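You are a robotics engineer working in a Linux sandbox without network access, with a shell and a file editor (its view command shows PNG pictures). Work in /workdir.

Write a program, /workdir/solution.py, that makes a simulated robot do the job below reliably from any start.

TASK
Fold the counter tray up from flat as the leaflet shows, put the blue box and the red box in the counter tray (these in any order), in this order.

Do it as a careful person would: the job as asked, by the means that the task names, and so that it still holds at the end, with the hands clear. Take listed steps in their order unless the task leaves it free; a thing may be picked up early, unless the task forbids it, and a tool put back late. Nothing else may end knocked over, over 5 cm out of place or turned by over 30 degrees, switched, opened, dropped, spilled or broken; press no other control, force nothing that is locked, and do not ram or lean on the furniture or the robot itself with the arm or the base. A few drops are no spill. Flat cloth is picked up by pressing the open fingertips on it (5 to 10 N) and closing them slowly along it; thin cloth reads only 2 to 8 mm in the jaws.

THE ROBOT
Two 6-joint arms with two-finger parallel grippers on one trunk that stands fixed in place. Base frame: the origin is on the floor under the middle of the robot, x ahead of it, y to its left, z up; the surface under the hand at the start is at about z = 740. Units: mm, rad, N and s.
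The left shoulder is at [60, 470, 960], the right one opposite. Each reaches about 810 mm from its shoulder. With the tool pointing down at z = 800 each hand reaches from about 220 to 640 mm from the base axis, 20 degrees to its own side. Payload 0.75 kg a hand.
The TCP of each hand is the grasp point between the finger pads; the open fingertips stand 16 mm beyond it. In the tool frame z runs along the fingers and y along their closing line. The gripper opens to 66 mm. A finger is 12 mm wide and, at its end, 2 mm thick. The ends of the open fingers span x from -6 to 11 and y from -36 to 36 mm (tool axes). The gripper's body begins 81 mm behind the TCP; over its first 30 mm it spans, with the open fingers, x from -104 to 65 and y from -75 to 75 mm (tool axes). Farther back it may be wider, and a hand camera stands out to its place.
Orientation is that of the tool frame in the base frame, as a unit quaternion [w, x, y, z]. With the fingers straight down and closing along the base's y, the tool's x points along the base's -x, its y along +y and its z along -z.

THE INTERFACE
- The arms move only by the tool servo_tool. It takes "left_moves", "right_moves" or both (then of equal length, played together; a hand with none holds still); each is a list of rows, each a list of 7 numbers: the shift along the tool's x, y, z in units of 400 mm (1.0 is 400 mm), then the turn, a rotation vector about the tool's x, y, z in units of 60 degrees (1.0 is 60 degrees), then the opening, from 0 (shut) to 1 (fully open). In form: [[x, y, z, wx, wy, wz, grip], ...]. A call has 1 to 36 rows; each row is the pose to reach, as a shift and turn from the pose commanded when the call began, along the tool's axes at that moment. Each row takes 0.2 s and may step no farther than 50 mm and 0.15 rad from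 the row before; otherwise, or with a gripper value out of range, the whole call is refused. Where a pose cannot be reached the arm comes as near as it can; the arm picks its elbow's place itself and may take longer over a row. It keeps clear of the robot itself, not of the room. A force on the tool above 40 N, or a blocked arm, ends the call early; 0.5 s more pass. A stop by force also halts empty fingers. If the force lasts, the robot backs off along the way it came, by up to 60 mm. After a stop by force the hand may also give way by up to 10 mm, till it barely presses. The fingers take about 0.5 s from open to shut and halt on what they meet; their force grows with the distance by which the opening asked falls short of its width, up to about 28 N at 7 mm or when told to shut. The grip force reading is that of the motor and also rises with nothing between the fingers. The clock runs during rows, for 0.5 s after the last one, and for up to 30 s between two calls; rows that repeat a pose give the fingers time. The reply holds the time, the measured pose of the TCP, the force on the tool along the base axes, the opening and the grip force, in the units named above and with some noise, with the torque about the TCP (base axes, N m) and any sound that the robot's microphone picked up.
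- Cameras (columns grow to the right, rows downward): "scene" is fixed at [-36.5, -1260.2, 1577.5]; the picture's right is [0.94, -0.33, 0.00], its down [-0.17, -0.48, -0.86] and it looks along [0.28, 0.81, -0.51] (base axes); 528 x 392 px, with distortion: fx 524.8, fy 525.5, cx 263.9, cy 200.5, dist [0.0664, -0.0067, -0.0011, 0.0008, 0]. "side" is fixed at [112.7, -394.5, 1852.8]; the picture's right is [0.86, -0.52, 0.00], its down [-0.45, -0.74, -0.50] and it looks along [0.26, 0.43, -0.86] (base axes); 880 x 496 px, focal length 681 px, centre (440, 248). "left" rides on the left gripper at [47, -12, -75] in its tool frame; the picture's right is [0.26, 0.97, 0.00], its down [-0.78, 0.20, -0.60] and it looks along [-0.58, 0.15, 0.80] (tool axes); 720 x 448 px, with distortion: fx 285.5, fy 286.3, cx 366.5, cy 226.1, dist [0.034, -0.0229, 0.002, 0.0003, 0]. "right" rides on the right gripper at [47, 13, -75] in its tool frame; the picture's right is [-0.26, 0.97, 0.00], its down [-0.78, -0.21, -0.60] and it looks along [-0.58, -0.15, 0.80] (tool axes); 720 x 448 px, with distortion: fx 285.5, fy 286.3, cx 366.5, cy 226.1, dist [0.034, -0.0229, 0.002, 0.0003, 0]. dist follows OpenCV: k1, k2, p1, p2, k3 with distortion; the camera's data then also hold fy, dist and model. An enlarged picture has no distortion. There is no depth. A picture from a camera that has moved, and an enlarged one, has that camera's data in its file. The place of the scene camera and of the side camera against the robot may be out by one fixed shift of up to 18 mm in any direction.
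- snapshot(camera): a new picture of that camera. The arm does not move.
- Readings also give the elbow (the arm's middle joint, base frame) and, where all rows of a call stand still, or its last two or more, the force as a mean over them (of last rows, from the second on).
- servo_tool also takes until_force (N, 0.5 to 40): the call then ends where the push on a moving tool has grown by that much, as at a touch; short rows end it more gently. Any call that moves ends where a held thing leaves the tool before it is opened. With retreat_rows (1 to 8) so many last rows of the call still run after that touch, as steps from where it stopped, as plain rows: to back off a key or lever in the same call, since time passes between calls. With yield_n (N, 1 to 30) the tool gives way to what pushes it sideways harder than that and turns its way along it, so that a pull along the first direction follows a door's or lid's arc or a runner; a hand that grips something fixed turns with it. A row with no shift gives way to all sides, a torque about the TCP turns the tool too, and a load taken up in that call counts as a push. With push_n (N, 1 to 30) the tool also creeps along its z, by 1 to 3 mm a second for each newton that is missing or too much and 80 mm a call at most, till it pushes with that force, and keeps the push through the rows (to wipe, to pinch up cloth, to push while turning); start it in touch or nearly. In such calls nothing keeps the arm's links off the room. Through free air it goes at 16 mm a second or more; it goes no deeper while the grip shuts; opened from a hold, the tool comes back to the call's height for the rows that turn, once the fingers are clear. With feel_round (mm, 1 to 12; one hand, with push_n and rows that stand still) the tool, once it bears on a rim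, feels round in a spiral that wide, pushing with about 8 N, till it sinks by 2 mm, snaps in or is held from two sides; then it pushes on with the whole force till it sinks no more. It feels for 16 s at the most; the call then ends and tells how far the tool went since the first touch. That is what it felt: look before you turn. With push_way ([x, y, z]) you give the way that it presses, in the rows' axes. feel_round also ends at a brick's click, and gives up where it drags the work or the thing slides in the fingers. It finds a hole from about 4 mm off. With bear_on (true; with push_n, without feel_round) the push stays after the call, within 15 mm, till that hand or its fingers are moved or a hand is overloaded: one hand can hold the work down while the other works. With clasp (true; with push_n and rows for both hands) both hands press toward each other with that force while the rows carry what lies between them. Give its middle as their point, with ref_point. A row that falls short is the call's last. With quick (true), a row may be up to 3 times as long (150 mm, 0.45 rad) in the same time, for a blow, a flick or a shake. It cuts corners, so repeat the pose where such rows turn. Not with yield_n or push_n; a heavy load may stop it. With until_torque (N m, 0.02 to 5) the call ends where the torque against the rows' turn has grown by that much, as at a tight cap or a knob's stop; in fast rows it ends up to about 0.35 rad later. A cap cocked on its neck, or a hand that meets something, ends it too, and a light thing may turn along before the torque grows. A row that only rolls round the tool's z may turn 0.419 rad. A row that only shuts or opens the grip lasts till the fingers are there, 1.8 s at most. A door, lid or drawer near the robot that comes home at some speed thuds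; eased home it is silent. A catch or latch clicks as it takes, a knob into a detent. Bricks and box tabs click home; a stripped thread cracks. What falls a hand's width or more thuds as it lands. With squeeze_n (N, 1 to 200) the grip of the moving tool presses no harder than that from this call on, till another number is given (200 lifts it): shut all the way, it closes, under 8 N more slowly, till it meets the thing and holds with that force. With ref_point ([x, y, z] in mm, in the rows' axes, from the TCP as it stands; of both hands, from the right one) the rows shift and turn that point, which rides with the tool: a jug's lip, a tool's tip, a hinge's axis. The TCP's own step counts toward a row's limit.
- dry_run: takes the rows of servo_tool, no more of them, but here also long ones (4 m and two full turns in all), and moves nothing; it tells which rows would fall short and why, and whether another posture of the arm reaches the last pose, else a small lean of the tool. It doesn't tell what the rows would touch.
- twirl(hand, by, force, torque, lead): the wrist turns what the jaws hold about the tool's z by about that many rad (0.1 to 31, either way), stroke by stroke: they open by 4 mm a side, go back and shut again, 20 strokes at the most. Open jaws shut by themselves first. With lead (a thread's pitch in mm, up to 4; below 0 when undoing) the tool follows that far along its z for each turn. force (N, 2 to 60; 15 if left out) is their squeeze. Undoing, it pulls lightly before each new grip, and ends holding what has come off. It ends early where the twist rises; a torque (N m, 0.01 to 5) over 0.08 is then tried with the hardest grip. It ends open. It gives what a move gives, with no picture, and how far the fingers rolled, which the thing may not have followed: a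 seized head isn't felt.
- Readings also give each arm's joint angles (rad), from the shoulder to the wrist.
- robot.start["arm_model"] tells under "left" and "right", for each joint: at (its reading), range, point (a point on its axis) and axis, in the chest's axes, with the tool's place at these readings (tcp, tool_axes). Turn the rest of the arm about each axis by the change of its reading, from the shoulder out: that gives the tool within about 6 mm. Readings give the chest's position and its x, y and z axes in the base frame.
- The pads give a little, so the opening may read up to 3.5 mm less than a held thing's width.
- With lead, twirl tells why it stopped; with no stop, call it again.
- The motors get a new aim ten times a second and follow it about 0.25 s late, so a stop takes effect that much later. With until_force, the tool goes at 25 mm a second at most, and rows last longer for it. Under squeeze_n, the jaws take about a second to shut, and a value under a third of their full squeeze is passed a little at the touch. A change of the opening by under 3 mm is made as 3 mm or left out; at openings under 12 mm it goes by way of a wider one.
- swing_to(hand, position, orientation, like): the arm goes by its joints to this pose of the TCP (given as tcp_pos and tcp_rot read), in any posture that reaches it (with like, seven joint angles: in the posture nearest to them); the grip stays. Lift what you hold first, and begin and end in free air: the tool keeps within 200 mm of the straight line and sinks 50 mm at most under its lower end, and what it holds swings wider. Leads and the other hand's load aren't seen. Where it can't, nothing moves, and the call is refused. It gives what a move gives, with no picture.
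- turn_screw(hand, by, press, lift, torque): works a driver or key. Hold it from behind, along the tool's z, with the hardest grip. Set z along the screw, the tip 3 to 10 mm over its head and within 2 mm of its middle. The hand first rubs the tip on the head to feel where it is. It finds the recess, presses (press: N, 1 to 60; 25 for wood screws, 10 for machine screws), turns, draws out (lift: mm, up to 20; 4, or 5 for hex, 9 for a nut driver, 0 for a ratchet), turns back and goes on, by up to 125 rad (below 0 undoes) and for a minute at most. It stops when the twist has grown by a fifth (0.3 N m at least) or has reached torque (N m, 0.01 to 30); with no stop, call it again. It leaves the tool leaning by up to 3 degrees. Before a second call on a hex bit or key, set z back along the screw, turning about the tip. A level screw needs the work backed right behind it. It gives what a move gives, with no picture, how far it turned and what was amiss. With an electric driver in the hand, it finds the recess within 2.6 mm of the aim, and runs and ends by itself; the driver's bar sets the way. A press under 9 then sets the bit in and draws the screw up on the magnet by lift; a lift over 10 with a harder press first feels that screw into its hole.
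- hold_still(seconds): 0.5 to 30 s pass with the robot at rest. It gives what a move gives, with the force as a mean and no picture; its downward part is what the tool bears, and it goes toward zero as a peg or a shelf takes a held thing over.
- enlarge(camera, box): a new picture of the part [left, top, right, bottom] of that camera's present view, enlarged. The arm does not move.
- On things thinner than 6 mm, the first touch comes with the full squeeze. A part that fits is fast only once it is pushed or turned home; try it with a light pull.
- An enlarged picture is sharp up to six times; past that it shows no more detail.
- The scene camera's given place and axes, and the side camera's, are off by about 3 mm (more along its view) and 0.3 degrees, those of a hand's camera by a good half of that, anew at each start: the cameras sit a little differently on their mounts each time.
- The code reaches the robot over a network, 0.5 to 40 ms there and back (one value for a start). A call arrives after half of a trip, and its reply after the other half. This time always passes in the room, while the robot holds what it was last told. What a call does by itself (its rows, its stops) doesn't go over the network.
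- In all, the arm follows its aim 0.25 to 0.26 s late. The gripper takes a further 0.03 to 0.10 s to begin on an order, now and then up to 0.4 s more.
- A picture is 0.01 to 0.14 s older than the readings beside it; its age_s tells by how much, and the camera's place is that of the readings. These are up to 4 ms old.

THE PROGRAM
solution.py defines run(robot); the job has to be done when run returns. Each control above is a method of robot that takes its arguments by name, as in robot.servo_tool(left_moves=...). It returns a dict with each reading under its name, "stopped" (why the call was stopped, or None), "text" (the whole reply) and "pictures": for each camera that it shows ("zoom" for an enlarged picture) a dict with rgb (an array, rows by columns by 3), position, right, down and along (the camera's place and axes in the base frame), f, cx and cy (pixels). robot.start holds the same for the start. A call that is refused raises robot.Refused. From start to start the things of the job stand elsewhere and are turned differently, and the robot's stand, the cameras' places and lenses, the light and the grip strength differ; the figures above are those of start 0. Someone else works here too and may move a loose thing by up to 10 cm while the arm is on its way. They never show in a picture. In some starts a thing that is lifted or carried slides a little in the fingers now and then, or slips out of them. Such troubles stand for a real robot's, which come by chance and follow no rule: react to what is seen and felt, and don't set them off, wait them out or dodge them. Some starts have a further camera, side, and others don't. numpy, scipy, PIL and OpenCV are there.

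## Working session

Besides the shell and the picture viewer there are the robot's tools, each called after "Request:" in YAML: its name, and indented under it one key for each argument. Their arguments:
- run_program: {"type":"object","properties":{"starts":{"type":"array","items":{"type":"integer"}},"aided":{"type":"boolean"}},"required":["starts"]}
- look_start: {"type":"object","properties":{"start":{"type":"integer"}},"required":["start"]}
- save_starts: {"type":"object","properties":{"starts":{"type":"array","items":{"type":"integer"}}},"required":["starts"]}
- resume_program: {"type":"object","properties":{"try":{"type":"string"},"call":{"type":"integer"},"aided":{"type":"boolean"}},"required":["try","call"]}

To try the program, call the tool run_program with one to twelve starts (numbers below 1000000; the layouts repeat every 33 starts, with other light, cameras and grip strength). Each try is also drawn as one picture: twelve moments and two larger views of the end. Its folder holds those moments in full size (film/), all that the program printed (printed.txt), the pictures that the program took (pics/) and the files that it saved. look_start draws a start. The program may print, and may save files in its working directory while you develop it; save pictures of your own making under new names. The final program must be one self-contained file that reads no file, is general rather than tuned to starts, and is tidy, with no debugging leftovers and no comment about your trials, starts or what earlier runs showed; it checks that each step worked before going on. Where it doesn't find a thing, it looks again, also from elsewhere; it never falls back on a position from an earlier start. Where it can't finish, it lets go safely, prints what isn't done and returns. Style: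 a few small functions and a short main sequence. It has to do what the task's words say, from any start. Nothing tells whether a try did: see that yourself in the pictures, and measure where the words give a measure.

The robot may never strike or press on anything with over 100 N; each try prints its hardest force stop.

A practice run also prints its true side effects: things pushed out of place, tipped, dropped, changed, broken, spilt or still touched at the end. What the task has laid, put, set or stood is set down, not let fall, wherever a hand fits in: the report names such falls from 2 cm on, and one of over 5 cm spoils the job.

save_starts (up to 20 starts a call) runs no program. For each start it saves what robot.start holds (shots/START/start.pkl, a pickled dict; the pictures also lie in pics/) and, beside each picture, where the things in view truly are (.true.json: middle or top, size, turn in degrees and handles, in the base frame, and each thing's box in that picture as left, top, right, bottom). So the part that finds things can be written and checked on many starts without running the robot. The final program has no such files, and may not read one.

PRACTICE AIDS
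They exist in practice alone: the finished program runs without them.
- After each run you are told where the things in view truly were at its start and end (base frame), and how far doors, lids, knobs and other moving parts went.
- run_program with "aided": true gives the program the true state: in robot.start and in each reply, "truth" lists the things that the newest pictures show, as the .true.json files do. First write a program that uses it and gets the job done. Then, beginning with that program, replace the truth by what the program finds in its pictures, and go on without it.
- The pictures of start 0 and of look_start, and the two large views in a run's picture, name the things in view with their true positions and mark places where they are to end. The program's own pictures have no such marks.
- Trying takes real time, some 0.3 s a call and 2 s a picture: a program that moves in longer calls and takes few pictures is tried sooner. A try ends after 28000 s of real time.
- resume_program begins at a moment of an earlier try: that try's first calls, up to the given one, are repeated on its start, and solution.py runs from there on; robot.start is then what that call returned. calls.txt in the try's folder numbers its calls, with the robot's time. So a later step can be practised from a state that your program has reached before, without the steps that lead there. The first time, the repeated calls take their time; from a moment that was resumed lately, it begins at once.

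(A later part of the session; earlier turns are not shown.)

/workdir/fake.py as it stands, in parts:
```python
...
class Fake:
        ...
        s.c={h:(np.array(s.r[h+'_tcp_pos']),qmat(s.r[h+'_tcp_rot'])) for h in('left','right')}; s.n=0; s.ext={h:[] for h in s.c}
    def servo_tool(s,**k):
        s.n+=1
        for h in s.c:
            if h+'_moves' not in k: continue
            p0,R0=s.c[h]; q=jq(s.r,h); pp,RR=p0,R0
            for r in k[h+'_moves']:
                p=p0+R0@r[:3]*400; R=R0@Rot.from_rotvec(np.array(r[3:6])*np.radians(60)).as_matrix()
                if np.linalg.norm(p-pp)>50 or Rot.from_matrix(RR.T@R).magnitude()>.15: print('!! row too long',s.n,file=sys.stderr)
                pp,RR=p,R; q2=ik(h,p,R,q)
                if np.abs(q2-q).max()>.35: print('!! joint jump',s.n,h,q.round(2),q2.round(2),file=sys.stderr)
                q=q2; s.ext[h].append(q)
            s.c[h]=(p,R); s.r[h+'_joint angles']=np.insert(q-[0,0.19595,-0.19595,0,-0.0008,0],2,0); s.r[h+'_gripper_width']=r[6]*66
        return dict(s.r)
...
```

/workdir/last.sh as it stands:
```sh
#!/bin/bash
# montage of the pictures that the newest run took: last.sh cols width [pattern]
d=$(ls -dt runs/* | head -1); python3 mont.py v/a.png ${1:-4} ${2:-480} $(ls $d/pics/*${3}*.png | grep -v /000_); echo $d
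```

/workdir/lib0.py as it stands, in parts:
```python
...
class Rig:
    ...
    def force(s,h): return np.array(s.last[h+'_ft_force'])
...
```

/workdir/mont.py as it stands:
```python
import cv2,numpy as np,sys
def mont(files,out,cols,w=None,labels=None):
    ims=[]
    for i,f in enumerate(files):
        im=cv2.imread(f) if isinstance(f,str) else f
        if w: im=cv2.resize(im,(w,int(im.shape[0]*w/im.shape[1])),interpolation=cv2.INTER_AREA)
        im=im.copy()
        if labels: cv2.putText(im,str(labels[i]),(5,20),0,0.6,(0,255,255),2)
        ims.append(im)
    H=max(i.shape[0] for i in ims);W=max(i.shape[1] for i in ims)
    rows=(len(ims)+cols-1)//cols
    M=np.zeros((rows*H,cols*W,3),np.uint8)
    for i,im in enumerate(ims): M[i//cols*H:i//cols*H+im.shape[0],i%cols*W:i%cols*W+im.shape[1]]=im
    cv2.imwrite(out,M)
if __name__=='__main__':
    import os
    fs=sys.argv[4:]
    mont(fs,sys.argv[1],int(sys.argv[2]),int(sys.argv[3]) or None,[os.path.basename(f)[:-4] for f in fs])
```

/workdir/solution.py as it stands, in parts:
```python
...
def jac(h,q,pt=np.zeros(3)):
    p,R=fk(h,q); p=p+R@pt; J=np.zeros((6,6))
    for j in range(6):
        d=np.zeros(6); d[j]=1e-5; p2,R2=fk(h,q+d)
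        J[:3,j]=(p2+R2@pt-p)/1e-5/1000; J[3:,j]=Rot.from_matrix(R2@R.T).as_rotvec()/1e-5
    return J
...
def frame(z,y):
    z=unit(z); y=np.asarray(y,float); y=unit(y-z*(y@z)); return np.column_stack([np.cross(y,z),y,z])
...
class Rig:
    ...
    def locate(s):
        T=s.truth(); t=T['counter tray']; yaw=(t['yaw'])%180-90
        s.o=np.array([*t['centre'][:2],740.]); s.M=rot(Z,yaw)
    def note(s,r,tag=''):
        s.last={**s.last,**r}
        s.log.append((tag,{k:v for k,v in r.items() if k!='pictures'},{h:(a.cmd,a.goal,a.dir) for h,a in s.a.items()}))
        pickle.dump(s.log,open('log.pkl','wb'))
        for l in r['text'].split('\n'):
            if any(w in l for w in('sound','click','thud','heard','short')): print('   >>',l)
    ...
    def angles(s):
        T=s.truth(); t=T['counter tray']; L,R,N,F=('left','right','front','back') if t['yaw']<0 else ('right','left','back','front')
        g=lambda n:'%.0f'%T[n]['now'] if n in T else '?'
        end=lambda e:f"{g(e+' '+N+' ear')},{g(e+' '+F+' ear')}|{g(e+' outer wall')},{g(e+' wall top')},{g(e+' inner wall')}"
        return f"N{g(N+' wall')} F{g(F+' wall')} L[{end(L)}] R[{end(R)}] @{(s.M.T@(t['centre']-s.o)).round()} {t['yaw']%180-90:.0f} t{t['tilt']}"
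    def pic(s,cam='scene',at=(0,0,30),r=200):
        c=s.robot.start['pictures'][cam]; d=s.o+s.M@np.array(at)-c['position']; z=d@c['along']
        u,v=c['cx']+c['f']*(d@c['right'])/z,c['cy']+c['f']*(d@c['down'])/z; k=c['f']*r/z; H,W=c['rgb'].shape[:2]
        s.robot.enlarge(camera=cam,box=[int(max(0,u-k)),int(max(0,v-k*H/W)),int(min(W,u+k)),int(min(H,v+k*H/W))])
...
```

```bash
mkdir -p /workdir/src; cd /workdir; cat > src/a_arm.py <<'E'
"""Folds a roll-end counter tray up from its flat blank and puts two boxes in it.

Units are mm, N and degrees; joints are in rad. The tray frame has its origin on the table under
the middle of the tray's floor, X across the tray (away from the robot), Y along it (to the left).
"""
from collections import namedtuple

import cv2
import numpy as np
from scipy.ndimage import map_coordinates
from scipy.optimize import least_squares
from scipy.spatial.transform import Rotation

X, Y, Z = np.eye(3)
SIDE = {"left": 1, "right": -1}
OTHER = {"left": "right", "right": "left"}
TABLE = 740.0
OPEN = 66.0


class Failed(Exception):
    """A step could not be finished."""


# ---------------------------------------------------------------- geometry

def vec(*parts):
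    return np.array(parts, float)


def unit(v):
    return v / np.linalg.norm(v, axis=-1, keepdims=True)


def from_rotvec(v):
    return cv2.Rodrigues(np.asarray(v, float))[0]


def to_rotvec(R):
    return Rotation.from_matrix(R).as_rotvec()


def turn(axis, degrees):
    return from_rotvec(axis * np.radians(degrees))


class Frame(namedtuple("Frame", "p R")):
    """A rigid placement."""

    def __matmul__(self, other):
        return Frame(self.point(other.p), self.R @ other.R)

    def point(self, points):
        return self.p + np.asarray(points, float) @ self.R.T

    def inverse(self):
        return Frame(-self.p @ self.R, self.R.T)

    def nudged(self, shift, rotvec):
        return self @ Frame(shift, from_rotvec(rotvec))

    def toward(self, other, part):
        way = self.inverse() @ other
        return self.nudged(way.p * part, to_rotvec(way.R) * part)

    def steps_to(self, other, mm, rad):
        way = self.inverse() @ other
        return int(np.ceil(max(1, np.linalg.norm(way.p) / mm, np.linalg.norm(to_rotvec(way.R)) / rad)))


def on_table(x, y, yaw):
    return Frame(vec(x, y, TABLE), turn(Z, yaw))


# ---------------------------------------------------------------- arms

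# The middle between the fingertips, the tool's axes, the opening and the force to push with.
Pose = namedtuple("Pose", "p R width push", defaults=(OPEN, np.zeros(3)))

TIPS = Frame(vec(1, 0, 16), np.eye(3))
UPPER_ARM, FOREARM, HAND = 305.85, 300.0, 199.7
JOINT_ZERO = vec(0, 0.19595, -0.19595, 0, -0.0008, 0)
STIFFNESS = vec(160, 220, 380, 50, 110, 22) * 1000
LAG = np.array([[0, 0, 3, 0], [-5, 0, 20, 0], [0, 0, 9, 0], [-4, 0, 6, 0], [-4, 0, 7, 0], [3, 0, 5, 0]]) / 1000


class Arm:
    """One arm's kinematics, its calibration, and the lag of its soft joints behind their command."""

    def __init__(self, hand, reading):
        self.hand = hand
        self.shoulder = vec(60, 470 * SIDE[hand], 960)
        self.signs = np.where([1, 0, 0, 1, 0, 1], -SIDE[hand], 1)
        self.offsets = np.zeros(6)
        self.mount_error = np.zeros(6)
        self.lag = LAG.copy()
        self.read(reading)
        self.command = self.tcp(self.q)
        self.goal, self.way, self.trim = self.q, np.zeros(6), np.zeros(6)
        self.opening, self.push = min(OPEN, self.width), np.zeros(3)

    def read(self, reading):
        self.q = np.delete(reading[self.hand + "_joint angles"], 2) + JOINT_ZERO
        self.force = np.array(reading[self.hand + "_ft_force"])
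        self.width = reading[self.hand + "_gripper_width"]

    def chain(self, q):
        """The joints' places and axes, and the TCP."""
        p, R, places, axes = self.shoulder, np.eye(3), [], []
        for angle, axis, link in zip(q, self.signs[:, None] * [Z, Y, Y, Z, Y, Z], (0, UPPER_ARM, FOREARM, 0, 0, HAND)):
            places.append(p)
            axes.append(R @ axis)
            R = R @ from_rotvec(axis * angle)
            p = p + R[:, 2] * link
        return np.array(places), np.array(axes), Frame(p, R)

    def tcp(self, q):
        return self.chain(q)[2]

    def tips(self, q):
        return self.tcp(q + self.offsets) @ TIPS

    def joints(self, tips, near):
        """The joint readings that put the fingertips at a place, or None if it is out of reach."""
        p, R = tips @ TIPS.inverse()
        wrist = p - R[:, 2] * HAND - self.shoulder
        bend = (wrist @ wrist - UPPER_ARM ** 2 - FOREARM ** 2) / (2 * UPPER_ARM * FOREARM)
        if abs(bend) > 0.98:
            return None
        waist, elbow = np.arctan2(wrist[1], wrist[0]), np.arccos(bend)
        lift = np.arctan2(np.hypot(*wrist[:2]), wrist[2]) - np.arctan2(np.sin(elbow), UPPER_ARM / FOREARM + bend)
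        M = (from_rotvec(Z * waist) @ from_rotvec(Y * (lift + elbow))).T @ R
        both = [self.signs * vec(waist, lift, elbow, np.arctan2(s * M[1, 2], s * M[0, 2]), s * np.arccos(min(M[2, 2], 1)),
                                 np.arctan2(s * M[2, 1], -s * M[2, 0])) - self.offsets for s in (1, -1)]
        return min(both, key=lambda q: np.abs(q - near).sum())

    def torques(self, q, force):
        places, axes, tcp = self.chain(q)
        return np.cross(axes, tcp.point(TIPS.p) - places) @ force

    def lag_terms(self, q):
        """Per joint, what its lag depends on: the weight that it bears and the way that it last moved."""
        places, axes, tcp = self.chain(q)
        load = np.cross(axes, tcp.point([0, 0, -110]) - places) @ -Z / 500
        return np.column_stack([np.ones(6), load, self.way, self.way * np.abs(load)])

    def command_for(self, q):
        """The TCP command that brings the joints to q and leaves them pushing with self.push."""
        self.way = np.clip(self.way + (q - self.goal) / 0.002, -1, 1)
        self.goal = q
        lag = (self.lag * self.lag_terms(q)).sum(1)
        return self.tcp(q + lag + self.trim + self.torques(q, self.push) / STIFFNESS)


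class Rig:
    """Both arms, moved by poses in the tray frame."""

    def __init__(self, robot):
        self.robot = robot
        self.arms = {hand: Arm(hand, robot.start) for hand in SIDE}
        self.frame = on_table(0, 0, 0)

    def tips(self, hand):
        arm = self.arms[hand]
        return self.frame.inverse() @ arm.tips(arm.q)

    def plan(self, hand, poses, step):
        arm, rows = self.arms[hand], []
        for pose in poses:
            start, opening, push = arm.tips(arm.goal), arm.opening, arm.push
            end = self.frame @ pose
            for part in np.linspace(0, 1, start.steps_to(end, step, min(0.12, step / 200)) + 1)[1:]:
                q = arm.joints(start.toward(end, part), arm.goal)
                if q is None:
                    raise Failed(f"the {hand} hand can't reach {end.p.round()}")
                arm.opening = opening + (pose.width - opening) * part
                arm.push = push + (self.frame.R @ pose.push - push) * part
                rows.append((arm.command_for(q), arm.opening))
        return rows

    def move(self, paths, step=25, wait=0, **options):
        """Takes each hand through its poses, by about step mm a row."""
        rows = {hand: self.plan(hand, poses, step) for hand, poses in paths.items()}
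        count = max(map(len, rows.values())) + wait
        self.send({hand: r + r[-1:] * (count - len(r)) for hand, r in rows.items()}, **options)

    def send(self, rows, **options):
        last = {hand: self.arms[hand].command for hand in rows}
        fine = []
        for row in (dict(zip(rows, together)) for together in zip(*rows.values())):
            count = max(last[hand].steps_to(row[hand][0], 48, 0.145) for hand in row)
            fine += [{hand: (last[hand].toward(end, (i + 1) / count), width) for hand, (end, width) in row.items()}
                     for i in range(count)]
            last = {hand: row[hand][0] for hand in row}
        for first in range(0, len(fine), 36):
            self.servo(fine[first:first + 36], options)

    def servo(self, rows, options):
        moves = {}
        for hand in rows[0]:
            arm = self.arms[hand]
            ways = [(arm.command.inverse() @ row[hand][0], row[hand][1]) for row in rows]
            moves[hand + "_moves"] = [np.r_[way.p / 400, np.degrees(to_rotvec(way.R)) / 60, np.clip(width / OPEN, 0, 1)].tolist()
                                      for way, width in ways]
            arm.command = rows[-1][hand][0]
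        reply = self.robot.servo_tool(**moves, **options)
        for arm in self.arms.values():
            arm.read(reply)
        if reply["stopped"]:
            raise Failed("stopped: " + reply["stopped"])

    def settle(self, hand, within=1.0, tries=3):
        """Takes out what is left of the lag."""
        arm = self.arms[hand]
        for _ in range(tries):
            if np.linalg.norm(arm.tips(arm.q).p - arm.tips(arm.goal).p) < within:
                return
            miss = arm.goal - arm.q
            miss[np.abs(miss) < 0.0012] = 0
            arm.trim = np.clip(arm.trim + miss * (miss * arm.way > 0.9 * np.abs(miss)), -0.015, 0.015)
            arm.way = np.where(miss, np.sign(miss), arm.way)
            self.send({hand: [(arm.command_for(arm.goal), arm.opening)]})

    def look(self, camera):
        picture = self.robot.snapshot(camera=camera)["pictures"][camera]
        return View(picture, self.arms.get(camera))


E
cat > src/b_see.py <<'E'
# ---------------------------------------------------------------- seeing

class View:
    """A picture, and where it was taken from."""

    def __init__(self, picture, arm=None):
        self.picture, self.arm = picture, arm
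        axes = np.column_stack([picture["right"], picture["down"], picture["along"]])
        self.pose = Frame(np.array(picture["position"], float), Rotation.from_matrix(axes).as_matrix())
        if arm:
            self.q = arm.q
            self.mount = arm.tcp(arm.q).inverse() @ self.pose
            self.pose = self.pose_with(arm.offsets, arm.mount_error)
        self.rgb = cv2.GaussianBlur(np.asarray(picture["rgb"], np.float32), (0, 0), 0.7)
        red, green = self.rgb[..., 0], self.rgb[..., 1]
        self.redness = (red - green) / (red + green + 30)

    def pose_with(self, offsets, mount_error):
        return (self.arm.tcp(self.q + offsets) @ self.mount).nudged(mount_error[:3], mount_error[3:])

    def pixels(self, points, pose=None):
        c = self.picture
        d = (pose or self.pose).inverse().point(points)
        x, y = np.moveaxis(d[..., :2] / np.maximum(d[..., 2:], 1e-3), -1, 0)
        k1, k2, p1, p2, k3 = c.get("dist", np.zeros(5))
        r = np.minimum(x * x + y * y, 3.0)
        scale = 1 + r * (k1 + r * (k2 + r * k3))
        x, y = x * scale + 2 * p1 * x * y + p2 * (r + 2 * x * x), y * scale + p1 * (r + 2 * y * y) + 2 * p2 * x * y
        return np.stack([c["cx"] + c["f"] * x, c["cy"] + c.get("fy", c["f"]) * y], -1) - 0.5


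def sample(image, pixels):
    return map_coordinates(image, [pixels[..., 1], pixels[..., 0]], order=1)


# A quarter of the blank's outer edge, clockwise.
OUTLINE = [((0, 210.3), (21, 210.3)), ((23, 213.5), (44, 213.5)), ((46, 210.3), (57.7, 210.3)), ((57.7, 210.3), (61.3, 150)),
           ((70, 146.5), (103.5, 146.5)), ((103.5, 146.5), (117, 122)), ((117, 122), (119.5, 87.5)), ((121.3, 87.5), (121.3, 0))]


def outline_points():
    """Points along the blank's edge, and the outward direction at each."""
    points, normals = [], []
    for a, b in np.pad(np.array(OUTLINE), ((0, 0), (0, 0), (0, 1))):
        count = int(np.linalg.norm(b - a) / 5)
        for mirror in ((1, 1, 1), (1, -1, 1), (-1, 1, 1), (-1, -1, 1)):
            points += [(a + (b - a) * (i + 0.5) / count) * mirror for i in range(count)]
            normals += [np.cross(Z, unit(b - a)) * mirror] * count
    return np.array(points), np.array(normals)


def card_edges(view, pixels, outward, span):
    """Where, along each outward direction, card gives way to table; and whether it does."""
    along = np.arange(-span - 4, span + 4.1, 0.5)
    v = sample(view.redness, pixels[:, None] + outward[:, None] * along[:, None])
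    drop = (v[:, 6:-10] - v[:, 10:-6]) * (v[:, :-16] > 0.04) * (v[:, 16:] < -0.04)
    best = np.clip(drop.argmax(1), 1, drop.shape[1] - 2)
    before, at, after = (drop[np.arange(len(best)), best + i] for i in (-1, 0, 1))
    shift = along[8:-8][best] + 0.25 * np.clip((after - before) / (2 * at - before - after + 1e-9), -2, 2)
    return pixels + outward * shift[:, None], at > 0.03


def fit_outline(view, blank):
    """The camera's pose in the flat blank's frame and its covariance, or None."""
    points, normals = outline_points()
    guess = blank.inverse() @ view.pose
    points[:, 2] = np.where(((guess.p - points) * normals).sum(1) > 0, 1, 3)
    x = np.zeros(6)
    for span in (40, 30, 20, 10, 6, 4, 4):
        def seen(where, x):
            return view.pixels(where, guess.nudged(x[:3], x[3:] / 200))
        pixels = seen(points, x)
        outward = unit(seen(points + np.cross(Z, normals), x) - pixels) @ [[0, 1], [-1, 0]]
        edges, found = card_edges(view, pixels, outward, span)
        if found.sum() < 40:
            return None
        fit = least_squares(lambda x: np.r_[((seen(points, x) - edges) * outward).sum(1)[found], x * span / 200],
                            x, loss="cauchy", f_scale=span / 6)
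        x = fit.x
    if np.median(np.abs(fit.fun)) > 0.5:
        return None
    return guess.nudged(x[:3], x[3:] / 200), np.linalg.inv(fit.jac.T @ fit.jac)


def calibrate(arms, sightings, places):
    """Fits the arms' errors and the blank's places (x, y, yaw) to sightings: (view, place's index, pose, covariance)."""
    spread = np.r_[[0.02, 0.015, 0.015, 0.04, 0.04, 0.04], [1.5, 1.5, 3], [0.004] * 3]
    weights = [np.linalg.cholesky(np.linalg.inv(cov + 0.5 * np.eye(6))).T for *_, cov in sightings]

    def unpack(x):
        return dict(zip(arms, x[:24].reshape(2, 12) * spread)), np.array(places) + x[24:].reshape(-1, 3) * 30

    def misfit(x):
        errors, places = unpack(x)
        out = [x]
        for (view, index, pose, _), weight in zip(sightings, weights):
            miss = (on_table(*places[index]) @ pose).inverse() @ view.pose_with(*errors[view.arm.hand].reshape(2, 6))
            out.append(weight @ np.r_[miss.p, to_rotvec(miss.R) * 200])
        return np.concatenate(out)

    fit = least_squares(misfit, np.zeros(24 + 3 * len(places)), loss="soft_l1", f_scale=2, max_nfev=15)
    errors, places = unpack(fit.x)
    for hand, arm in arms.items():
        arm.offsets, arm.mount_error = errors[hand].reshape(2, 6)
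    print('cal rms', fit.fun[len(fit.x):].std().round(2), places)  # DBG
    return list(places)


E
cat > src/dbg.py <<'E'
import pickle,time
np.set_printoptions(suppress=True,linewidth=200,precision=1)
class Spy:
    """wraps robot: logs replies"""
    def __init__(s,robot): s.r=robot; s.start=robot.start; s.Refused=robot.Refused; s.last=dict(robot.start); s.log=[]; s.rig=None; s.T={}; s.take(robot.start)
    def take(s,r):
        if 'truth' in r: s.T={t['name'].replace('counter tray ',''):t for t in r['truth']}
    def __getattr__(s,n):
        def f(**k):
            r=getattr(s.r,n)(**k); s.last.update(r); s.take(r)
            if n=='servo_tool':
                for l in r['text'].split('\n'):
                    if l and not l.startswith(('left','right','chest','time')): print('   >>',l[:200])
            s.log.append((n,{k:v for k,v in r.items() if k!='pictures'},{h:(tuple(a.command),a.goal,a.way,a.push,a.offsets,a.mount_error) for h,a in s.rig.arms.items()},tuple(s.rig.frame)))
            return r
        return f
    def save(s): pickle.dump(s.log,open('log.pkl','wb'))
def spy(robot):
    s=Spy(robot); s.rig=Rig(s); return s.rig
def true_place(G):
    t=G.robot.T['counter tray']; return vec(*t['centre'][:2],t['yaw']%180-90)
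def locate(G): G.frame=on_table(*true_place(G))
def angles(G):
    T=G.robot.T
    if 'counter tray' not in T: return ''
    t=T['counter tray']; L,R,N,F=('left','right','front','back') if t['yaw']<0 else ('right','left','back','front')
    g=lambda n:'%d'%round(T[n]['now']) if n in T else '?'
    end=lambda e:f"{g(e+' '+N+' ear')},{g(e+' '+F+' ear')}|{g(e+' outer wall')},{g(e+' wall top')},{g(e+' inner wall')}"
    return f"N{g(N+' wall')} F{g(F+' wall')} L[{end(L)}] R[{end(R)}] @{f0(G.frame.inverse().point(t['centre']))} {t['yaw']%180-90:.0f} t{t['tilt']}"
def f0(v): return ','.join('%d'%round(x) for x in v)
def f1(v): return ','.join('%.1f'%x for x in v)
def show(G,h,tag=''):
    a=G.arms[h]; p,R=G.tips(h); low=5*R[:,0]*np.clip(R[2,0]*10,-1,1)
    print(tag,h[0],f0(p-low-R[:,1]*a.width/2),'/',f0(p-low+R[:,1]*a.width/2),'w%.1f'%a.width,'err',f0(p-(G.frame.inverse()@a.tips(a.goal)).p),'F',f0(a.force@G.frame.R),angles(G))
def pic(G,cam='scene',at=(0,0,30),r=200):
    c=G.robot.start['pictures'][cam]; d=G.frame.point(at)-c['position']; z=d@c['along']
    u,v=c['cx']+c['f']*(d@c['right'])/z,c['cy']+c['f']*(d@c['down'])/z; k=c['f']*r/z; H,W=c['rgb'].shape[:2]
    G.robot.enlarge(camera=cam,box=[int(max(0,u-k)),int(max(0,v-k*H/W)),int(min(W,u+k)),int(min(H,v+k*H/W))])
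def setcal(G,c):
    for h,a in G.arms.items(): a.offsets=np.array(c[h][:6])/1000; a.mount_error=np.array(c[h][6:])/[1,1,1,1000,1000,1000]
def run(robot):
    G=spy(robot)
    try: exp(G)
    finally: G.robot.save()
E
cat > e8.py <<'E'
def facing(az,el,roll=0):
    return turn(Z,az)@turn(Y,90+el)@turn(Z,roll)
def exp(G):
    locate(G); place=true_place(G); S=[]
    for x,y,z,az,el,roll in((-60,230,170,-70,95,0),(60,200,120,-115,75,0),(-20,120,150,-90,55,-110),(-90,150,130,-40,80,0),(0,200,100,-90,60,-40)):
        G.move({h:[Pose(vec(x,y*s,z),facing(az*s,el,roll*s))] for h,s in SIDE.items()},step=40,wait=1)
        for h in SIDE:
            v=G.look(h); t=time.process_time(); f=fit_outline(v,G.frame)
            if f: S.append((v,0,*f))
            print(h,f and np.sqrt(np.diag(f[1])),'%.2f'%(time.process_time()-t))
    t=time.process_time()
    if S: place=calibrate(G.arms,S,[place])[0]
    print(time.process_time()-t,{h:[round(float(x),1) for x in np.r_[a.offsets*1000,a.mount_error*[1,1,1,1000,1000,1000]]] for h,a in G.arms.items()})
    rng=np.random.default_rng(0)
    for i in range(50):
        tg={}
        for h,s in SIDE.items():
            a=G.arms[h]
            while True:
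                P=Pose(vec(rng.uniform(-90,90),s*rng.uniform(90,300),rng.uniform(130,200)),facing(s*rng.uniform(-120,-40),rng.uniform(50,110),s*rng.uniform(-90,30)))
                if i%2: P=Pose(*(G.frame.inverse()@a.tips(a.goal+rng.choice([-1,1],6)*rng.uniform(.01,.03,6))))
                q=a.joints(G.frame@P,a.goal)
                if q is not None and q[2]>.55 and q[4]>.5: break
            tg[h]=[P]
        G.move(tg,step=40 if i%2==0 else 10)
E
cat > mk.sh <<'E'
#!/bin/bash
# mk.sh experiment.py START : build solution.py for an experiment and dry-check it
cat src/a_arm.py src/b_see.py src/c_*.py src/dbg.py $1 > solution.py 2>/dev/null; python3 fake.py ${2:-31}
E
chmod +x mk.sh; ./mk.sh e8.py
```

```text
calls 55
left [ 0.2  0.1  0.6 -0.4  0.5 -1.8] [0.9 0.9 2.  0.9 1.8 0.9]
right [-0.6  0.   0.6 -0.2  0.5 -1.5] [1.  1.  2.  0.8 1.7 1.5]!! joint jump 5 right [ 0.8  0.4  1.8  0.2  0.6 -0.1] [ 0.7  0.4  1.9  0.5  0.6 -0.5]
!! joint jump 5 right [ 0.7  0.4  1.9  0.5  0.6 -0.5] [ 0.5  0.5  1.9  0.8  0.6 -0.8]
```

Request:
run_program:
  starts: [31]
  aided: true

```text
start 31: the program ran to its end; ended at 104 s after 65 calls; force stops 0; side effects: none; picture: runs/017_start31/film.png
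truly, at the start (base frame, mm): counter tray middle [393.0, 17.0, 741.0], turned 85.0 degrees; blue box middle [496.0, 421.0, 761.0], turned 148.0 degrees; counter tray inside top [389.0, 17.0, 743.0], turned 85.0 degrees; red box middle [563.0, -255.0, 761.0], turned -28.0 degrees; long anchor bolt middle [357.0, -570.0, 798.0], turned -90.0 degrees; long anchor bolt middle [301.0, -570.0, 798.0], turned -90.0 degrees; long anchor bolt middle [413.0, -570.0, 798.0], turned -90.0 degrees; long anchor bolt middle [469.0, -570.0, 798.0], turned -90.0 degrees; long slit sleeve middle [357.0, -510.0, 786.0], turned -115.0 degrees; long slit sleeve middle [301.0, -510.0, 786.0], turned -80.0 degrees; drilled bolt holder middle [385.0, -540.0, 757.0], turned -90.0 degrees; long slit sleeve middle [413.0, -510.0, 786.0], turned -55.0 degrees; long slit sleeve middle [469.0, -510.0, 786.0], turned -90.0 degrees; counter tray right inner wall middle [409.0, 200.0, 741.0], turned to 0.0 degrees (shut 90.0, open 0.0); counter tray right wall top middle [407.0, 169.0, 741.0], turned to 0.0 degrees (shut 90.0, open 0.0); counter tray right back ear middle [312.0, 140.0, 741.0], turned to 0.0 degrees (shut 90.0, open 0.0)
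truly, at the end (base frame, mm): counter tray middle [393.0, 17.0, 741.0], turned 85.0 degrees; blue box middle [496.0, 421.0, 761.0], turned 148.0 degrees; counter tray inside top [389.0, 17.0, 743.0], turned 85.0 degrees; red box middle [563.0, -255.0, 761.0], turned -28.0 degrees; counter tray left inner wall middle [377.0, -167.0, 741.0], turned to 0.0 degrees (shut 90.0, open 0.0); counter tray left wall top middle [380.0, -135.0, 741.0], turned to 0.0 degrees (shut 90.0, open 0.0); counter tray right inner wall middle [409.0, 200.0, 741.0], turned to 0.0 degrees (shut 90.0, open 0.0); counter tray left outer wall middle [383.0, -103.0, 741.0], turned to 0.0 degrees (shut 90.0, open 0.0); counter tray left front ear middle [475.0, -107.0, 741.0], turned to 0.0 degrees (shut 90.0, open 0.0); counter tray right wall top middle [407.0, 169.0, 741.0], turned to 0.0 degrees (shut 90.0, open 0.0); counter tray right back ear middle [312.0, 140.0, 741.0], turned to 0.0 degrees (shut 90.0, open 0.0); counter tray right outer wall middle [404.0, 136.0, 741.0], turned to 0.0 degrees (shut 90.0, open 0.0); counter tray left back ear middle [292.0, -91.0, 741.0], turned to 0.0 degrees (shut 90.0, open 0.0); counter tray right front ear middle [495.0, 124.0, 741.0], turned to 0.0 degrees (shut 90.0, open 0.0); counter tray front wall middle [486.0, 9.0, 741.0], turned to 0.0 degrees (shut 90.0, open 0.0); counter tray back wall middle [301.0, 25.0, 741.0], turned to 0.0 degrees (shut 90.0, open 0.0)
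truly, parts that move: counter tray right inner wall turns from 90 (shut) to 0 (open) degrees: 0 at the start, 0 to 0 on the way, 0 at the end; counter tray right wall top turns from 90 (shut) to 0 (open) degrees: 0 at the start, 0 to 0 on the way, 0 at the end; counter tray right back ear turns from 90 (shut) to 0 (open) degrees: 0 at the start, 0 to 0 on the way, 0 at the end; counter tray left inner wall turns from 90 (shut) to 0 (open) degrees: 0 at the start, 0 to 0 on the way, 0 at the end; counter tray left wall top turns from 90 (shut) to 0 (open) degrees: 0 at the start, 0 to 0 on the way, 0 at the end; counter tray left back ear turns from 90 (shut) to 0 (open) degrees: 0 at the start, 0 to 0 on the way, 0 at the end; counter tray left outer wall turns from 90 (shut) to 0 (open) degrees: 0 at the start, 0 to 0 on the way, 0 at the end; counter tray right outer wall turns from 90 (shut) to 0 (open) degrees: 0 at the start, 0 to 0 on the way, 0 at the end
left None 0.01
right [1.2 1.7 1.  1.  0.7 0.5] 0.04
left None 0.00
right [1.  0.7 0.4 0.5 0.6 0.7] 0.05
left None 0.01
right [2.2 1.9 0.5 1.3 1.5 0.4] 0.05
left None 0.00
right [1.9 5.8 2.1 3.5 1.  1.7] 0.04
left None 0.00
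right [1.7 1.5 1.6 1.1 1.2 0.7] 0.04
cal rms 0.55 [[391.7  22.6  -4.1]]
0.22021142500000002 {'left': [0.0, 0.0, 0.0, 0.0, 0.0, 0.0, 0.0, 0.0, 0.0, 0.0, 0.0, 0.0], 'right': [-1.1, 1.5, -5.3, 42.5, -10.8, 9.5, -1.0, 0.1, 4.0, 0.1, 0.3, 0.7]}
```

```bash
cd /workdir; ./last.sh 4 360
```

```text
runs/017_start31
```

View /workdir/v/a.png

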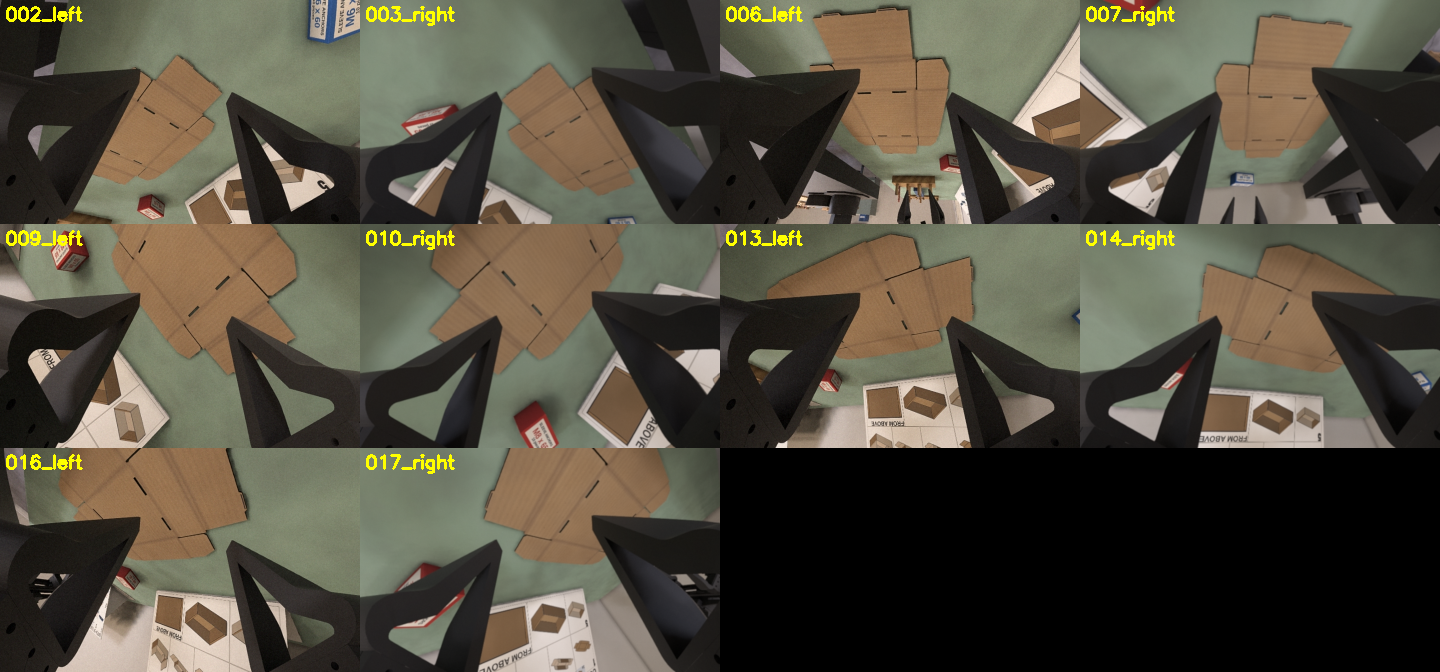

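```bash
cd /workdir; cat > off.py <<'E'
"""offline helpers: the program's modules + loaders"""
import glob,json,pickle,sys,os
for f in ['src/a_arm.py','src/b_see.py']+sorted(glob.glob('src/c_*.py')): exec(compile(open(f).read(),f,'exec'))
np.set_printoptions(suppress=True,linewidth=200,precision=2)
def load(f):
    c=json.load(open(f[:-4]+'.json')); c={k:(np.array(v,float) if isinstance(v,list) else v) for k,v in c.items()}
    c['rgb']=cv2.imread(f)[:,:,::-1].copy(); return c
def start(n):
    s=pickle.load(open(f'shots/{n}/start.pkl','rb')); T={}
    for f in glob.glob(f'shots/{n}/pics/*.true.json'):
        for t in json.load(open(f))['things']: T[t['name']]=t
    return s,T
def newest(): return max(glob.glob('runs/*'),key=os.path.getmtime)
E
cat > an8.py <<'E'
from off import *
O={}
for n in range(33):
    s,T=start(n); t=T['counter tray']; B=on_table(*t['centre'][:2],t['yaw']-90)
    for cam,c in s['pictures'].items():
        v=View(c); L=np.log(v.rgb+8); ab=L[...,[0,2]]-L[...,[1]]
        g=(ab.sum(-1)<-.15)&(ab[...,0]<0.03)&(v.rgb[...,1]>50)
        P=B.point(np.c_[np.random.uniform(-1,1,(500,2))*[110,110],np.zeros(500)]); px=v.pixels(P)
        a=np.stack([sample(ab[...,0],px),sample(ab[...,1],px),sample(v.rgb[...,1],px)],1); a=a[a[:,0]>.1]
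        if len(a)>50: O.setdefault(cam,[]).append(np.r_[np.median(ab[g],0),np.median(v.rgb[...,1][g]),np.median(a,0),np.median(a,0)[:2]-np.median(ab[g],0),ab[g].std(0),a[:,:2].std(0)])
for cam,o in O.items(): print(cam,len(o),'\n',np.percentile(o,[0,50,100],axis=0))
E
python3 an8.py
```

```text
scene 33 
 [[ -0.2   -0.21  85.55   0.12  -0.36  72.19   0.31  -0.16   0.01   0.01   0.01   0.01]
 [ -0.13  -0.14 109.08   0.2   -0.28  95.05   0.32  -0.14   0.02   0.01   0.01   0.01]
 [ -0.04  -0.08 141.08   0.28  -0.22 128.86   0.33  -0.13   0.03   0.02   0.05   0.08]]
left 31 
 [[ -0.21  -0.21  94.41   0.12  -0.35  84.34   0.31  -0.16   0.01   0.01   0.     0.01]
 [ -0.12  -0.15 112.35   0.2   -0.29 107.98   0.32  -0.14   0.01   0.01   0.01   0.02]
 [ -0.05  -0.08 137.26   0.26  -0.22 134.08   0.33  -0.13   0.03   0.02   0.03   0.04]]
side 33 
 [[ -0.2   -0.22  71.73   0.12  -0.35  58.53   0.31  -0.16   0.01   0.01   0.01   0.01]
 [ -0.12  -0.15 111.42   0.2   -0.3   93.75   0.32  -0.15   0.02   0.01   0.01   0.02]
 [ -0.03  -0.08 140.59   0.28  -0.23 127.1    0.34  -0.13   0.03   0.02   0.07   0.11]]
right 30 
 [[ -0.17  -0.22  95.05   0.15  -0.37  82.98   0.3   -0.16   0.01   0.01   0.01   0.01]
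 [ -0.12  -0.13 125.75   0.2   -0.28 109.92   0.32  -0.15   0.02   0.01   0.01   0.02]
 [ -0.01  -0.09 166.5    0.31  -0.23 148.4    0.33  -0.13   0.02   0.02   0.08   0.12]]
```

```bash
cd /workdir
python3 - <<'E'
s=open('src/b_see.py').read()
s=s.replace('''        self.rgb = cv2.GaussianBlur(np.asarray(picture["rgb"], np.float32), (0, 0), 0.7)
        red, green = self.rgb[..., 0], self.rgb[..., 1]
        self.redness = (red - green) / (red + green + 30)
''','''        self.rgb = cv2.GaussianBlur(np.asarray(picture["rgb"], np.float32), (0, 0), 0.7)
        self.redness, self.blueness = tints(self.rgb)
        self.table = np.hypot(self.redness, self.blueness) < 0.08
        self.card = np.hypot(self.redness - 0.32, self.blueness + 0.14) < 0.1
''')
s=s.replace('''class View:''','''def tints(rgb):
    """How much redder and bluer than the green table each pixel is, whatever the light."""
    red, green, blue = np.log(np.moveaxis(rgb, -1, 0) + 8)
    red, blue = red - green, blue - green
    table = (red + blue < -0.15) & (red < 0.03) & (green > 4)
    if table.sum() < 200:
        return red + 0.12, blue + 0.14
    return red - np.median(red[table]), blue - np.median(blue[table])


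class View:''')
s=s.replace('''    v = sample(view.redness, pixels[:, None] + outward[:, None] * along[:, None])
    drop = (v[:, 6:-10] - v[:, 10:-6]) * (v[:, :-16] > 0.04) * (v[:, 16:] < -0.04)
''','''    lines = pixels[:, None] + outward[:, None] * along[:, None]
    red = sample(view.redness, lines)
    drop = (red[:, 6:-10] - red[:, 10:-6]) * sample(view.card, lines[:, :-16]) * sample(view.table, lines[:, 16:])
''')
s=s.replace('''order=1)''','''order=int(image.dtype != bool))''').replace('at > 0.03','at > 0.05')
open('src/b_see.py','w').write(s)
E
cat >> off.py <<'E'
def views(d=None):
    """hand-camera views of a run, with the arm state and truth at that moment"""
    d=d or newest(); log=pickle.load(open(d+'/log.pkl','rb')); fs=[f for f in sorted(glob.glob(d+'/pics/*.png')) if '/000_' not in f]
    arms={h:Arm(h,log[0][1]) for h in SIDE}; out=[]; k=0
    for n,r,st,fr in log:
        if 'time' in r:
            for a in arms.values(): a.read(r)
        if n in('snapshot','enlarge'):
            f=fs[k]; k+=1; h=f[:-4].split('_')[-1]
            if h=='zoom': continue
            if h in arms: arms[h].offsets,arms[h].mount_error=st[h][4:6]
            v=View(load(f),arms.get(h)); v.file=f; v.frame=Frame(*fr); v.T={t['name'].replace('counter tray ',''):t for t in r.get('truth',[])}; out.append(v)
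    return arms,out
E
cat > an9.py <<'E'
from off import *
arms,V=views('runs/017_start31'); S=[]
for v in V:
    f=fit_outline(v,v.frame); print(v.file,f and np.sqrt(np.diag(f[1])))
    if f: S.append((v,0,*f))
calibrate(arms,S,[vec(393,17,-5)])
print({h:[round(float(x),1) for x in np.r_[a.offsets*1000,a.mount_error*[1,1,1,1000,1000,1000]]] for h,a in arms.items()})
log=pickle.load(open('runs/017_start31/log.pkl','rb'))
for h,a in arms.items():
    A=[];B=[];Q=[]
    for n,r,st,fr in log:
        if 'time' not in r: continue
        a.read(r); a.way=st[h][2]; c=Frame(*st[h][0]); pl,ax,t=a.chain(a.q)
        J=np.r_[np.cross(ax,t.p-pl).T,ax.T*150]; B.append(np.r_[c.p-t.p,150*to_rotvec(c.R@t.R.T)])
        A.append((J[:,:,None]*a.lag_terms(a.q)[None]).reshape(6,24)/1000)
    A=np.array(A);B=np.array(B); x0=LAG.ravel()*1000
    M=A.reshape(-1,24); x=x0+np.linalg.solve(M.T@M+np.eye(24)/100,M.T@(B.ravel()-M@x0))
    print(h,x.reshape(6,4).round(),'before',np.sqrt(((B-A@x0)**2).mean(0)),'after',(B-A@x).std(0),(B-A@x)[5::2].std(0),(B-A@x)[6::2].std(0),sep='\n')
E
python3 an9.py
```

```text
runs/017_start31/pics/002_left.png [1.   1.32 0.91 0.77 0.56 0.48]
runs/017_start31/pics/003_right.png [0.81 1.02 0.77 0.6  0.44 0.31]
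runs/017_start31/pics/006_left.png [0.56 0.5  0.28 0.27 0.32 0.41]
runs/017_start31/pics/007_right.png [0.57 0.53 0.35 0.29 0.32 0.42]
runs/017_start31/pics/009_left.png [1.25 1.28 0.36 0.83 0.86 0.4 ]
runs/017_start31/pics/010_right.png [1.13 1.19 0.36 0.82 0.81 0.39]
runs/017_start31/pics/013_left.png [0.61 0.87 0.31 0.52 0.36 0.3 ]
runs/017_start31/pics/014_right.png [0.61 1.13 0.4  0.71 0.4  0.41]
runs/017_start31/pics/016_left.png [0.68 0.62 0.45 0.43 0.43 0.37]
runs/017_start31/pics/017_right.png [0.69 0.63 0.52 0.44 0.52 0.43]
cal rms 0.58 [[400.97  15.2   -5.36]]
{'left': [-4.9, 1.0, -2.9, 23.0, -41.4, 66.8, -1.2, -0.4, -0.3, -2.9, -0.1, -0.3], 'right': [-22.1, -0.4, -2.3, 45.1, -11.7, 10.5, -0.6, -0.1, 3.1, 0.2, 0.2, 0.5]}
left
[[ -0.   0.   3.   0.]
 [ 12. -23.   4.  16.]
 [  3.  -4.   8.   0.]
 [ -0.   0.   3.   3.]
 [ -2.  -5.   5.  -0.]
 [  2.   0.   3.  -0.]]
before
[1.24 0.76 1.94 0.73 0.85 0.5 ]
after
[0.59 0.55 0.56 0.4  0.34 0.38]
[0.68 0.59 0.6  0.35 0.35 0.46]
[0.53 0.48 0.5  0.42 0.29 0.28]
right
[[ -0.   0.   2.   0.]
 [  2. -27.  10.  11.]
 [  2.  -9.   3.  11.]
 [ 17.  -7.   2.   1.]
 [  3.  -1.   4.  -3.]
 [ -6.   0.   4.  -0.]]
before
[2.13 3.25 8.11 3.96 0.97 0.57]
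after
[0.87 0.89 1.1  0.54 0.52 0.38]
[0.93 0.75 1.18 0.59 0.47 0.4 ]
[0.58 0.95 0.95 0.46 0.58 0.37]
```

```bash
cd /workdir; cat > an10.py <<'E'
from off import *
def facing(az,el,roll=0): return turn(Z,az)@turn(Y,90+el)@turn(Z,roll)
arms,V=views('runs/017_start31'); S=[(v,0,*fit_outline(v,v.frame)) for v in V]
src=open('src/b_see.py').read(); src=src[src.index('def calibrate'):]
res=[]
for sd in('30','vec(.3,.3,.1)'):
    exec(src.replace('* 30','* '+sd)); pl=calibrate(arms,S,[vec(393.3,16.7,-5)])[0]
    print({h:[round(float(x),1) for x in np.r_[a.offsets*1000,a.mount_error*[1,1,1,1000,1000,1000]]] for h,a in arms.items()})
    res.append((on_table(*pl),{h:a.offsets for h,a in arms.items()}))
for h,s in SIDE.items():
    a=arms[h]
    for x,y,z,az,el,roll in((95,40,0,-90,75,0),(-95,40,0,-90,75,0),(0,185,0,0,90,0),(0,85,30,0,90,0),(0,200,10,-90,40,-90),(0,-50,0,-90,60,0)):
        P=Pose(vec(x,y*s,z),facing(az*s,el,roll*s)); a.offsets=res[0][1][h]; q=a.joints(res[0][0]@P,a.q); a.offsets=res[1][1][h]
        print(h,P.p,(res[1][0].inverse()@a.tips(q)).p-P.p)
E
python3 an10.py
```

```text
cal rms 0.58 [[400.97  15.2   -5.36]]
{'left': [-4.9, 1.0, -2.9, 23.0, -41.4, 66.8, -1.2, -0.4, -0.3, -2.9, -0.1, -0.3], 'right': [-22.1, -0.4, -2.3, 45.1, -11.7, 10.5, -0.6, -0.1, 3.1, 0.2, 0.2, 0.5]}
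cal rms 0.82 [[393.57  16.68  -5.06]]
{'left': [1.3, -12.6, 23.2, 24.9, -53.8, 74.7, -2.9, -0.8, -2.4, -3.7, 0.1, 0.2], 'right': [-11.1, -7.5, 10.8, 46.0, -17.6, 15.0, 0.1, -0.3, 2.1, -0.2, 0.3, 0.4]}
left [95. 40.  0.] [ 3.37 -2.95  0.49]
left [-95.  40.   0.] [2.09 2.4  0.42]
left [  0. 185.   0.] [ 2.3  -0.58  0.42]
left [ 0. 85. 30.] [ 2.39 -0.55  0.17]
left [  0. 200.  10.] [ 1.51 -0.78 -0.32]
left [  0. -50.   0.] [2.27 0.12 0.3 ]
right [ 95. -40.   0.] [1.16 2.07 0.4 ]
right [-95. -40.   0.] [ 1.05 -0.48  0.36]
right [   0. -185.    0.] [1.   0.49 0.33]
right [  0. -85.  30.] [1.02 0.84 0.24]
right [   0. -200.   10.] [ 0.17 -0.07 -0.3 ]
right [ 0. 50.  0.] [0.9  0.82 0.36]
```

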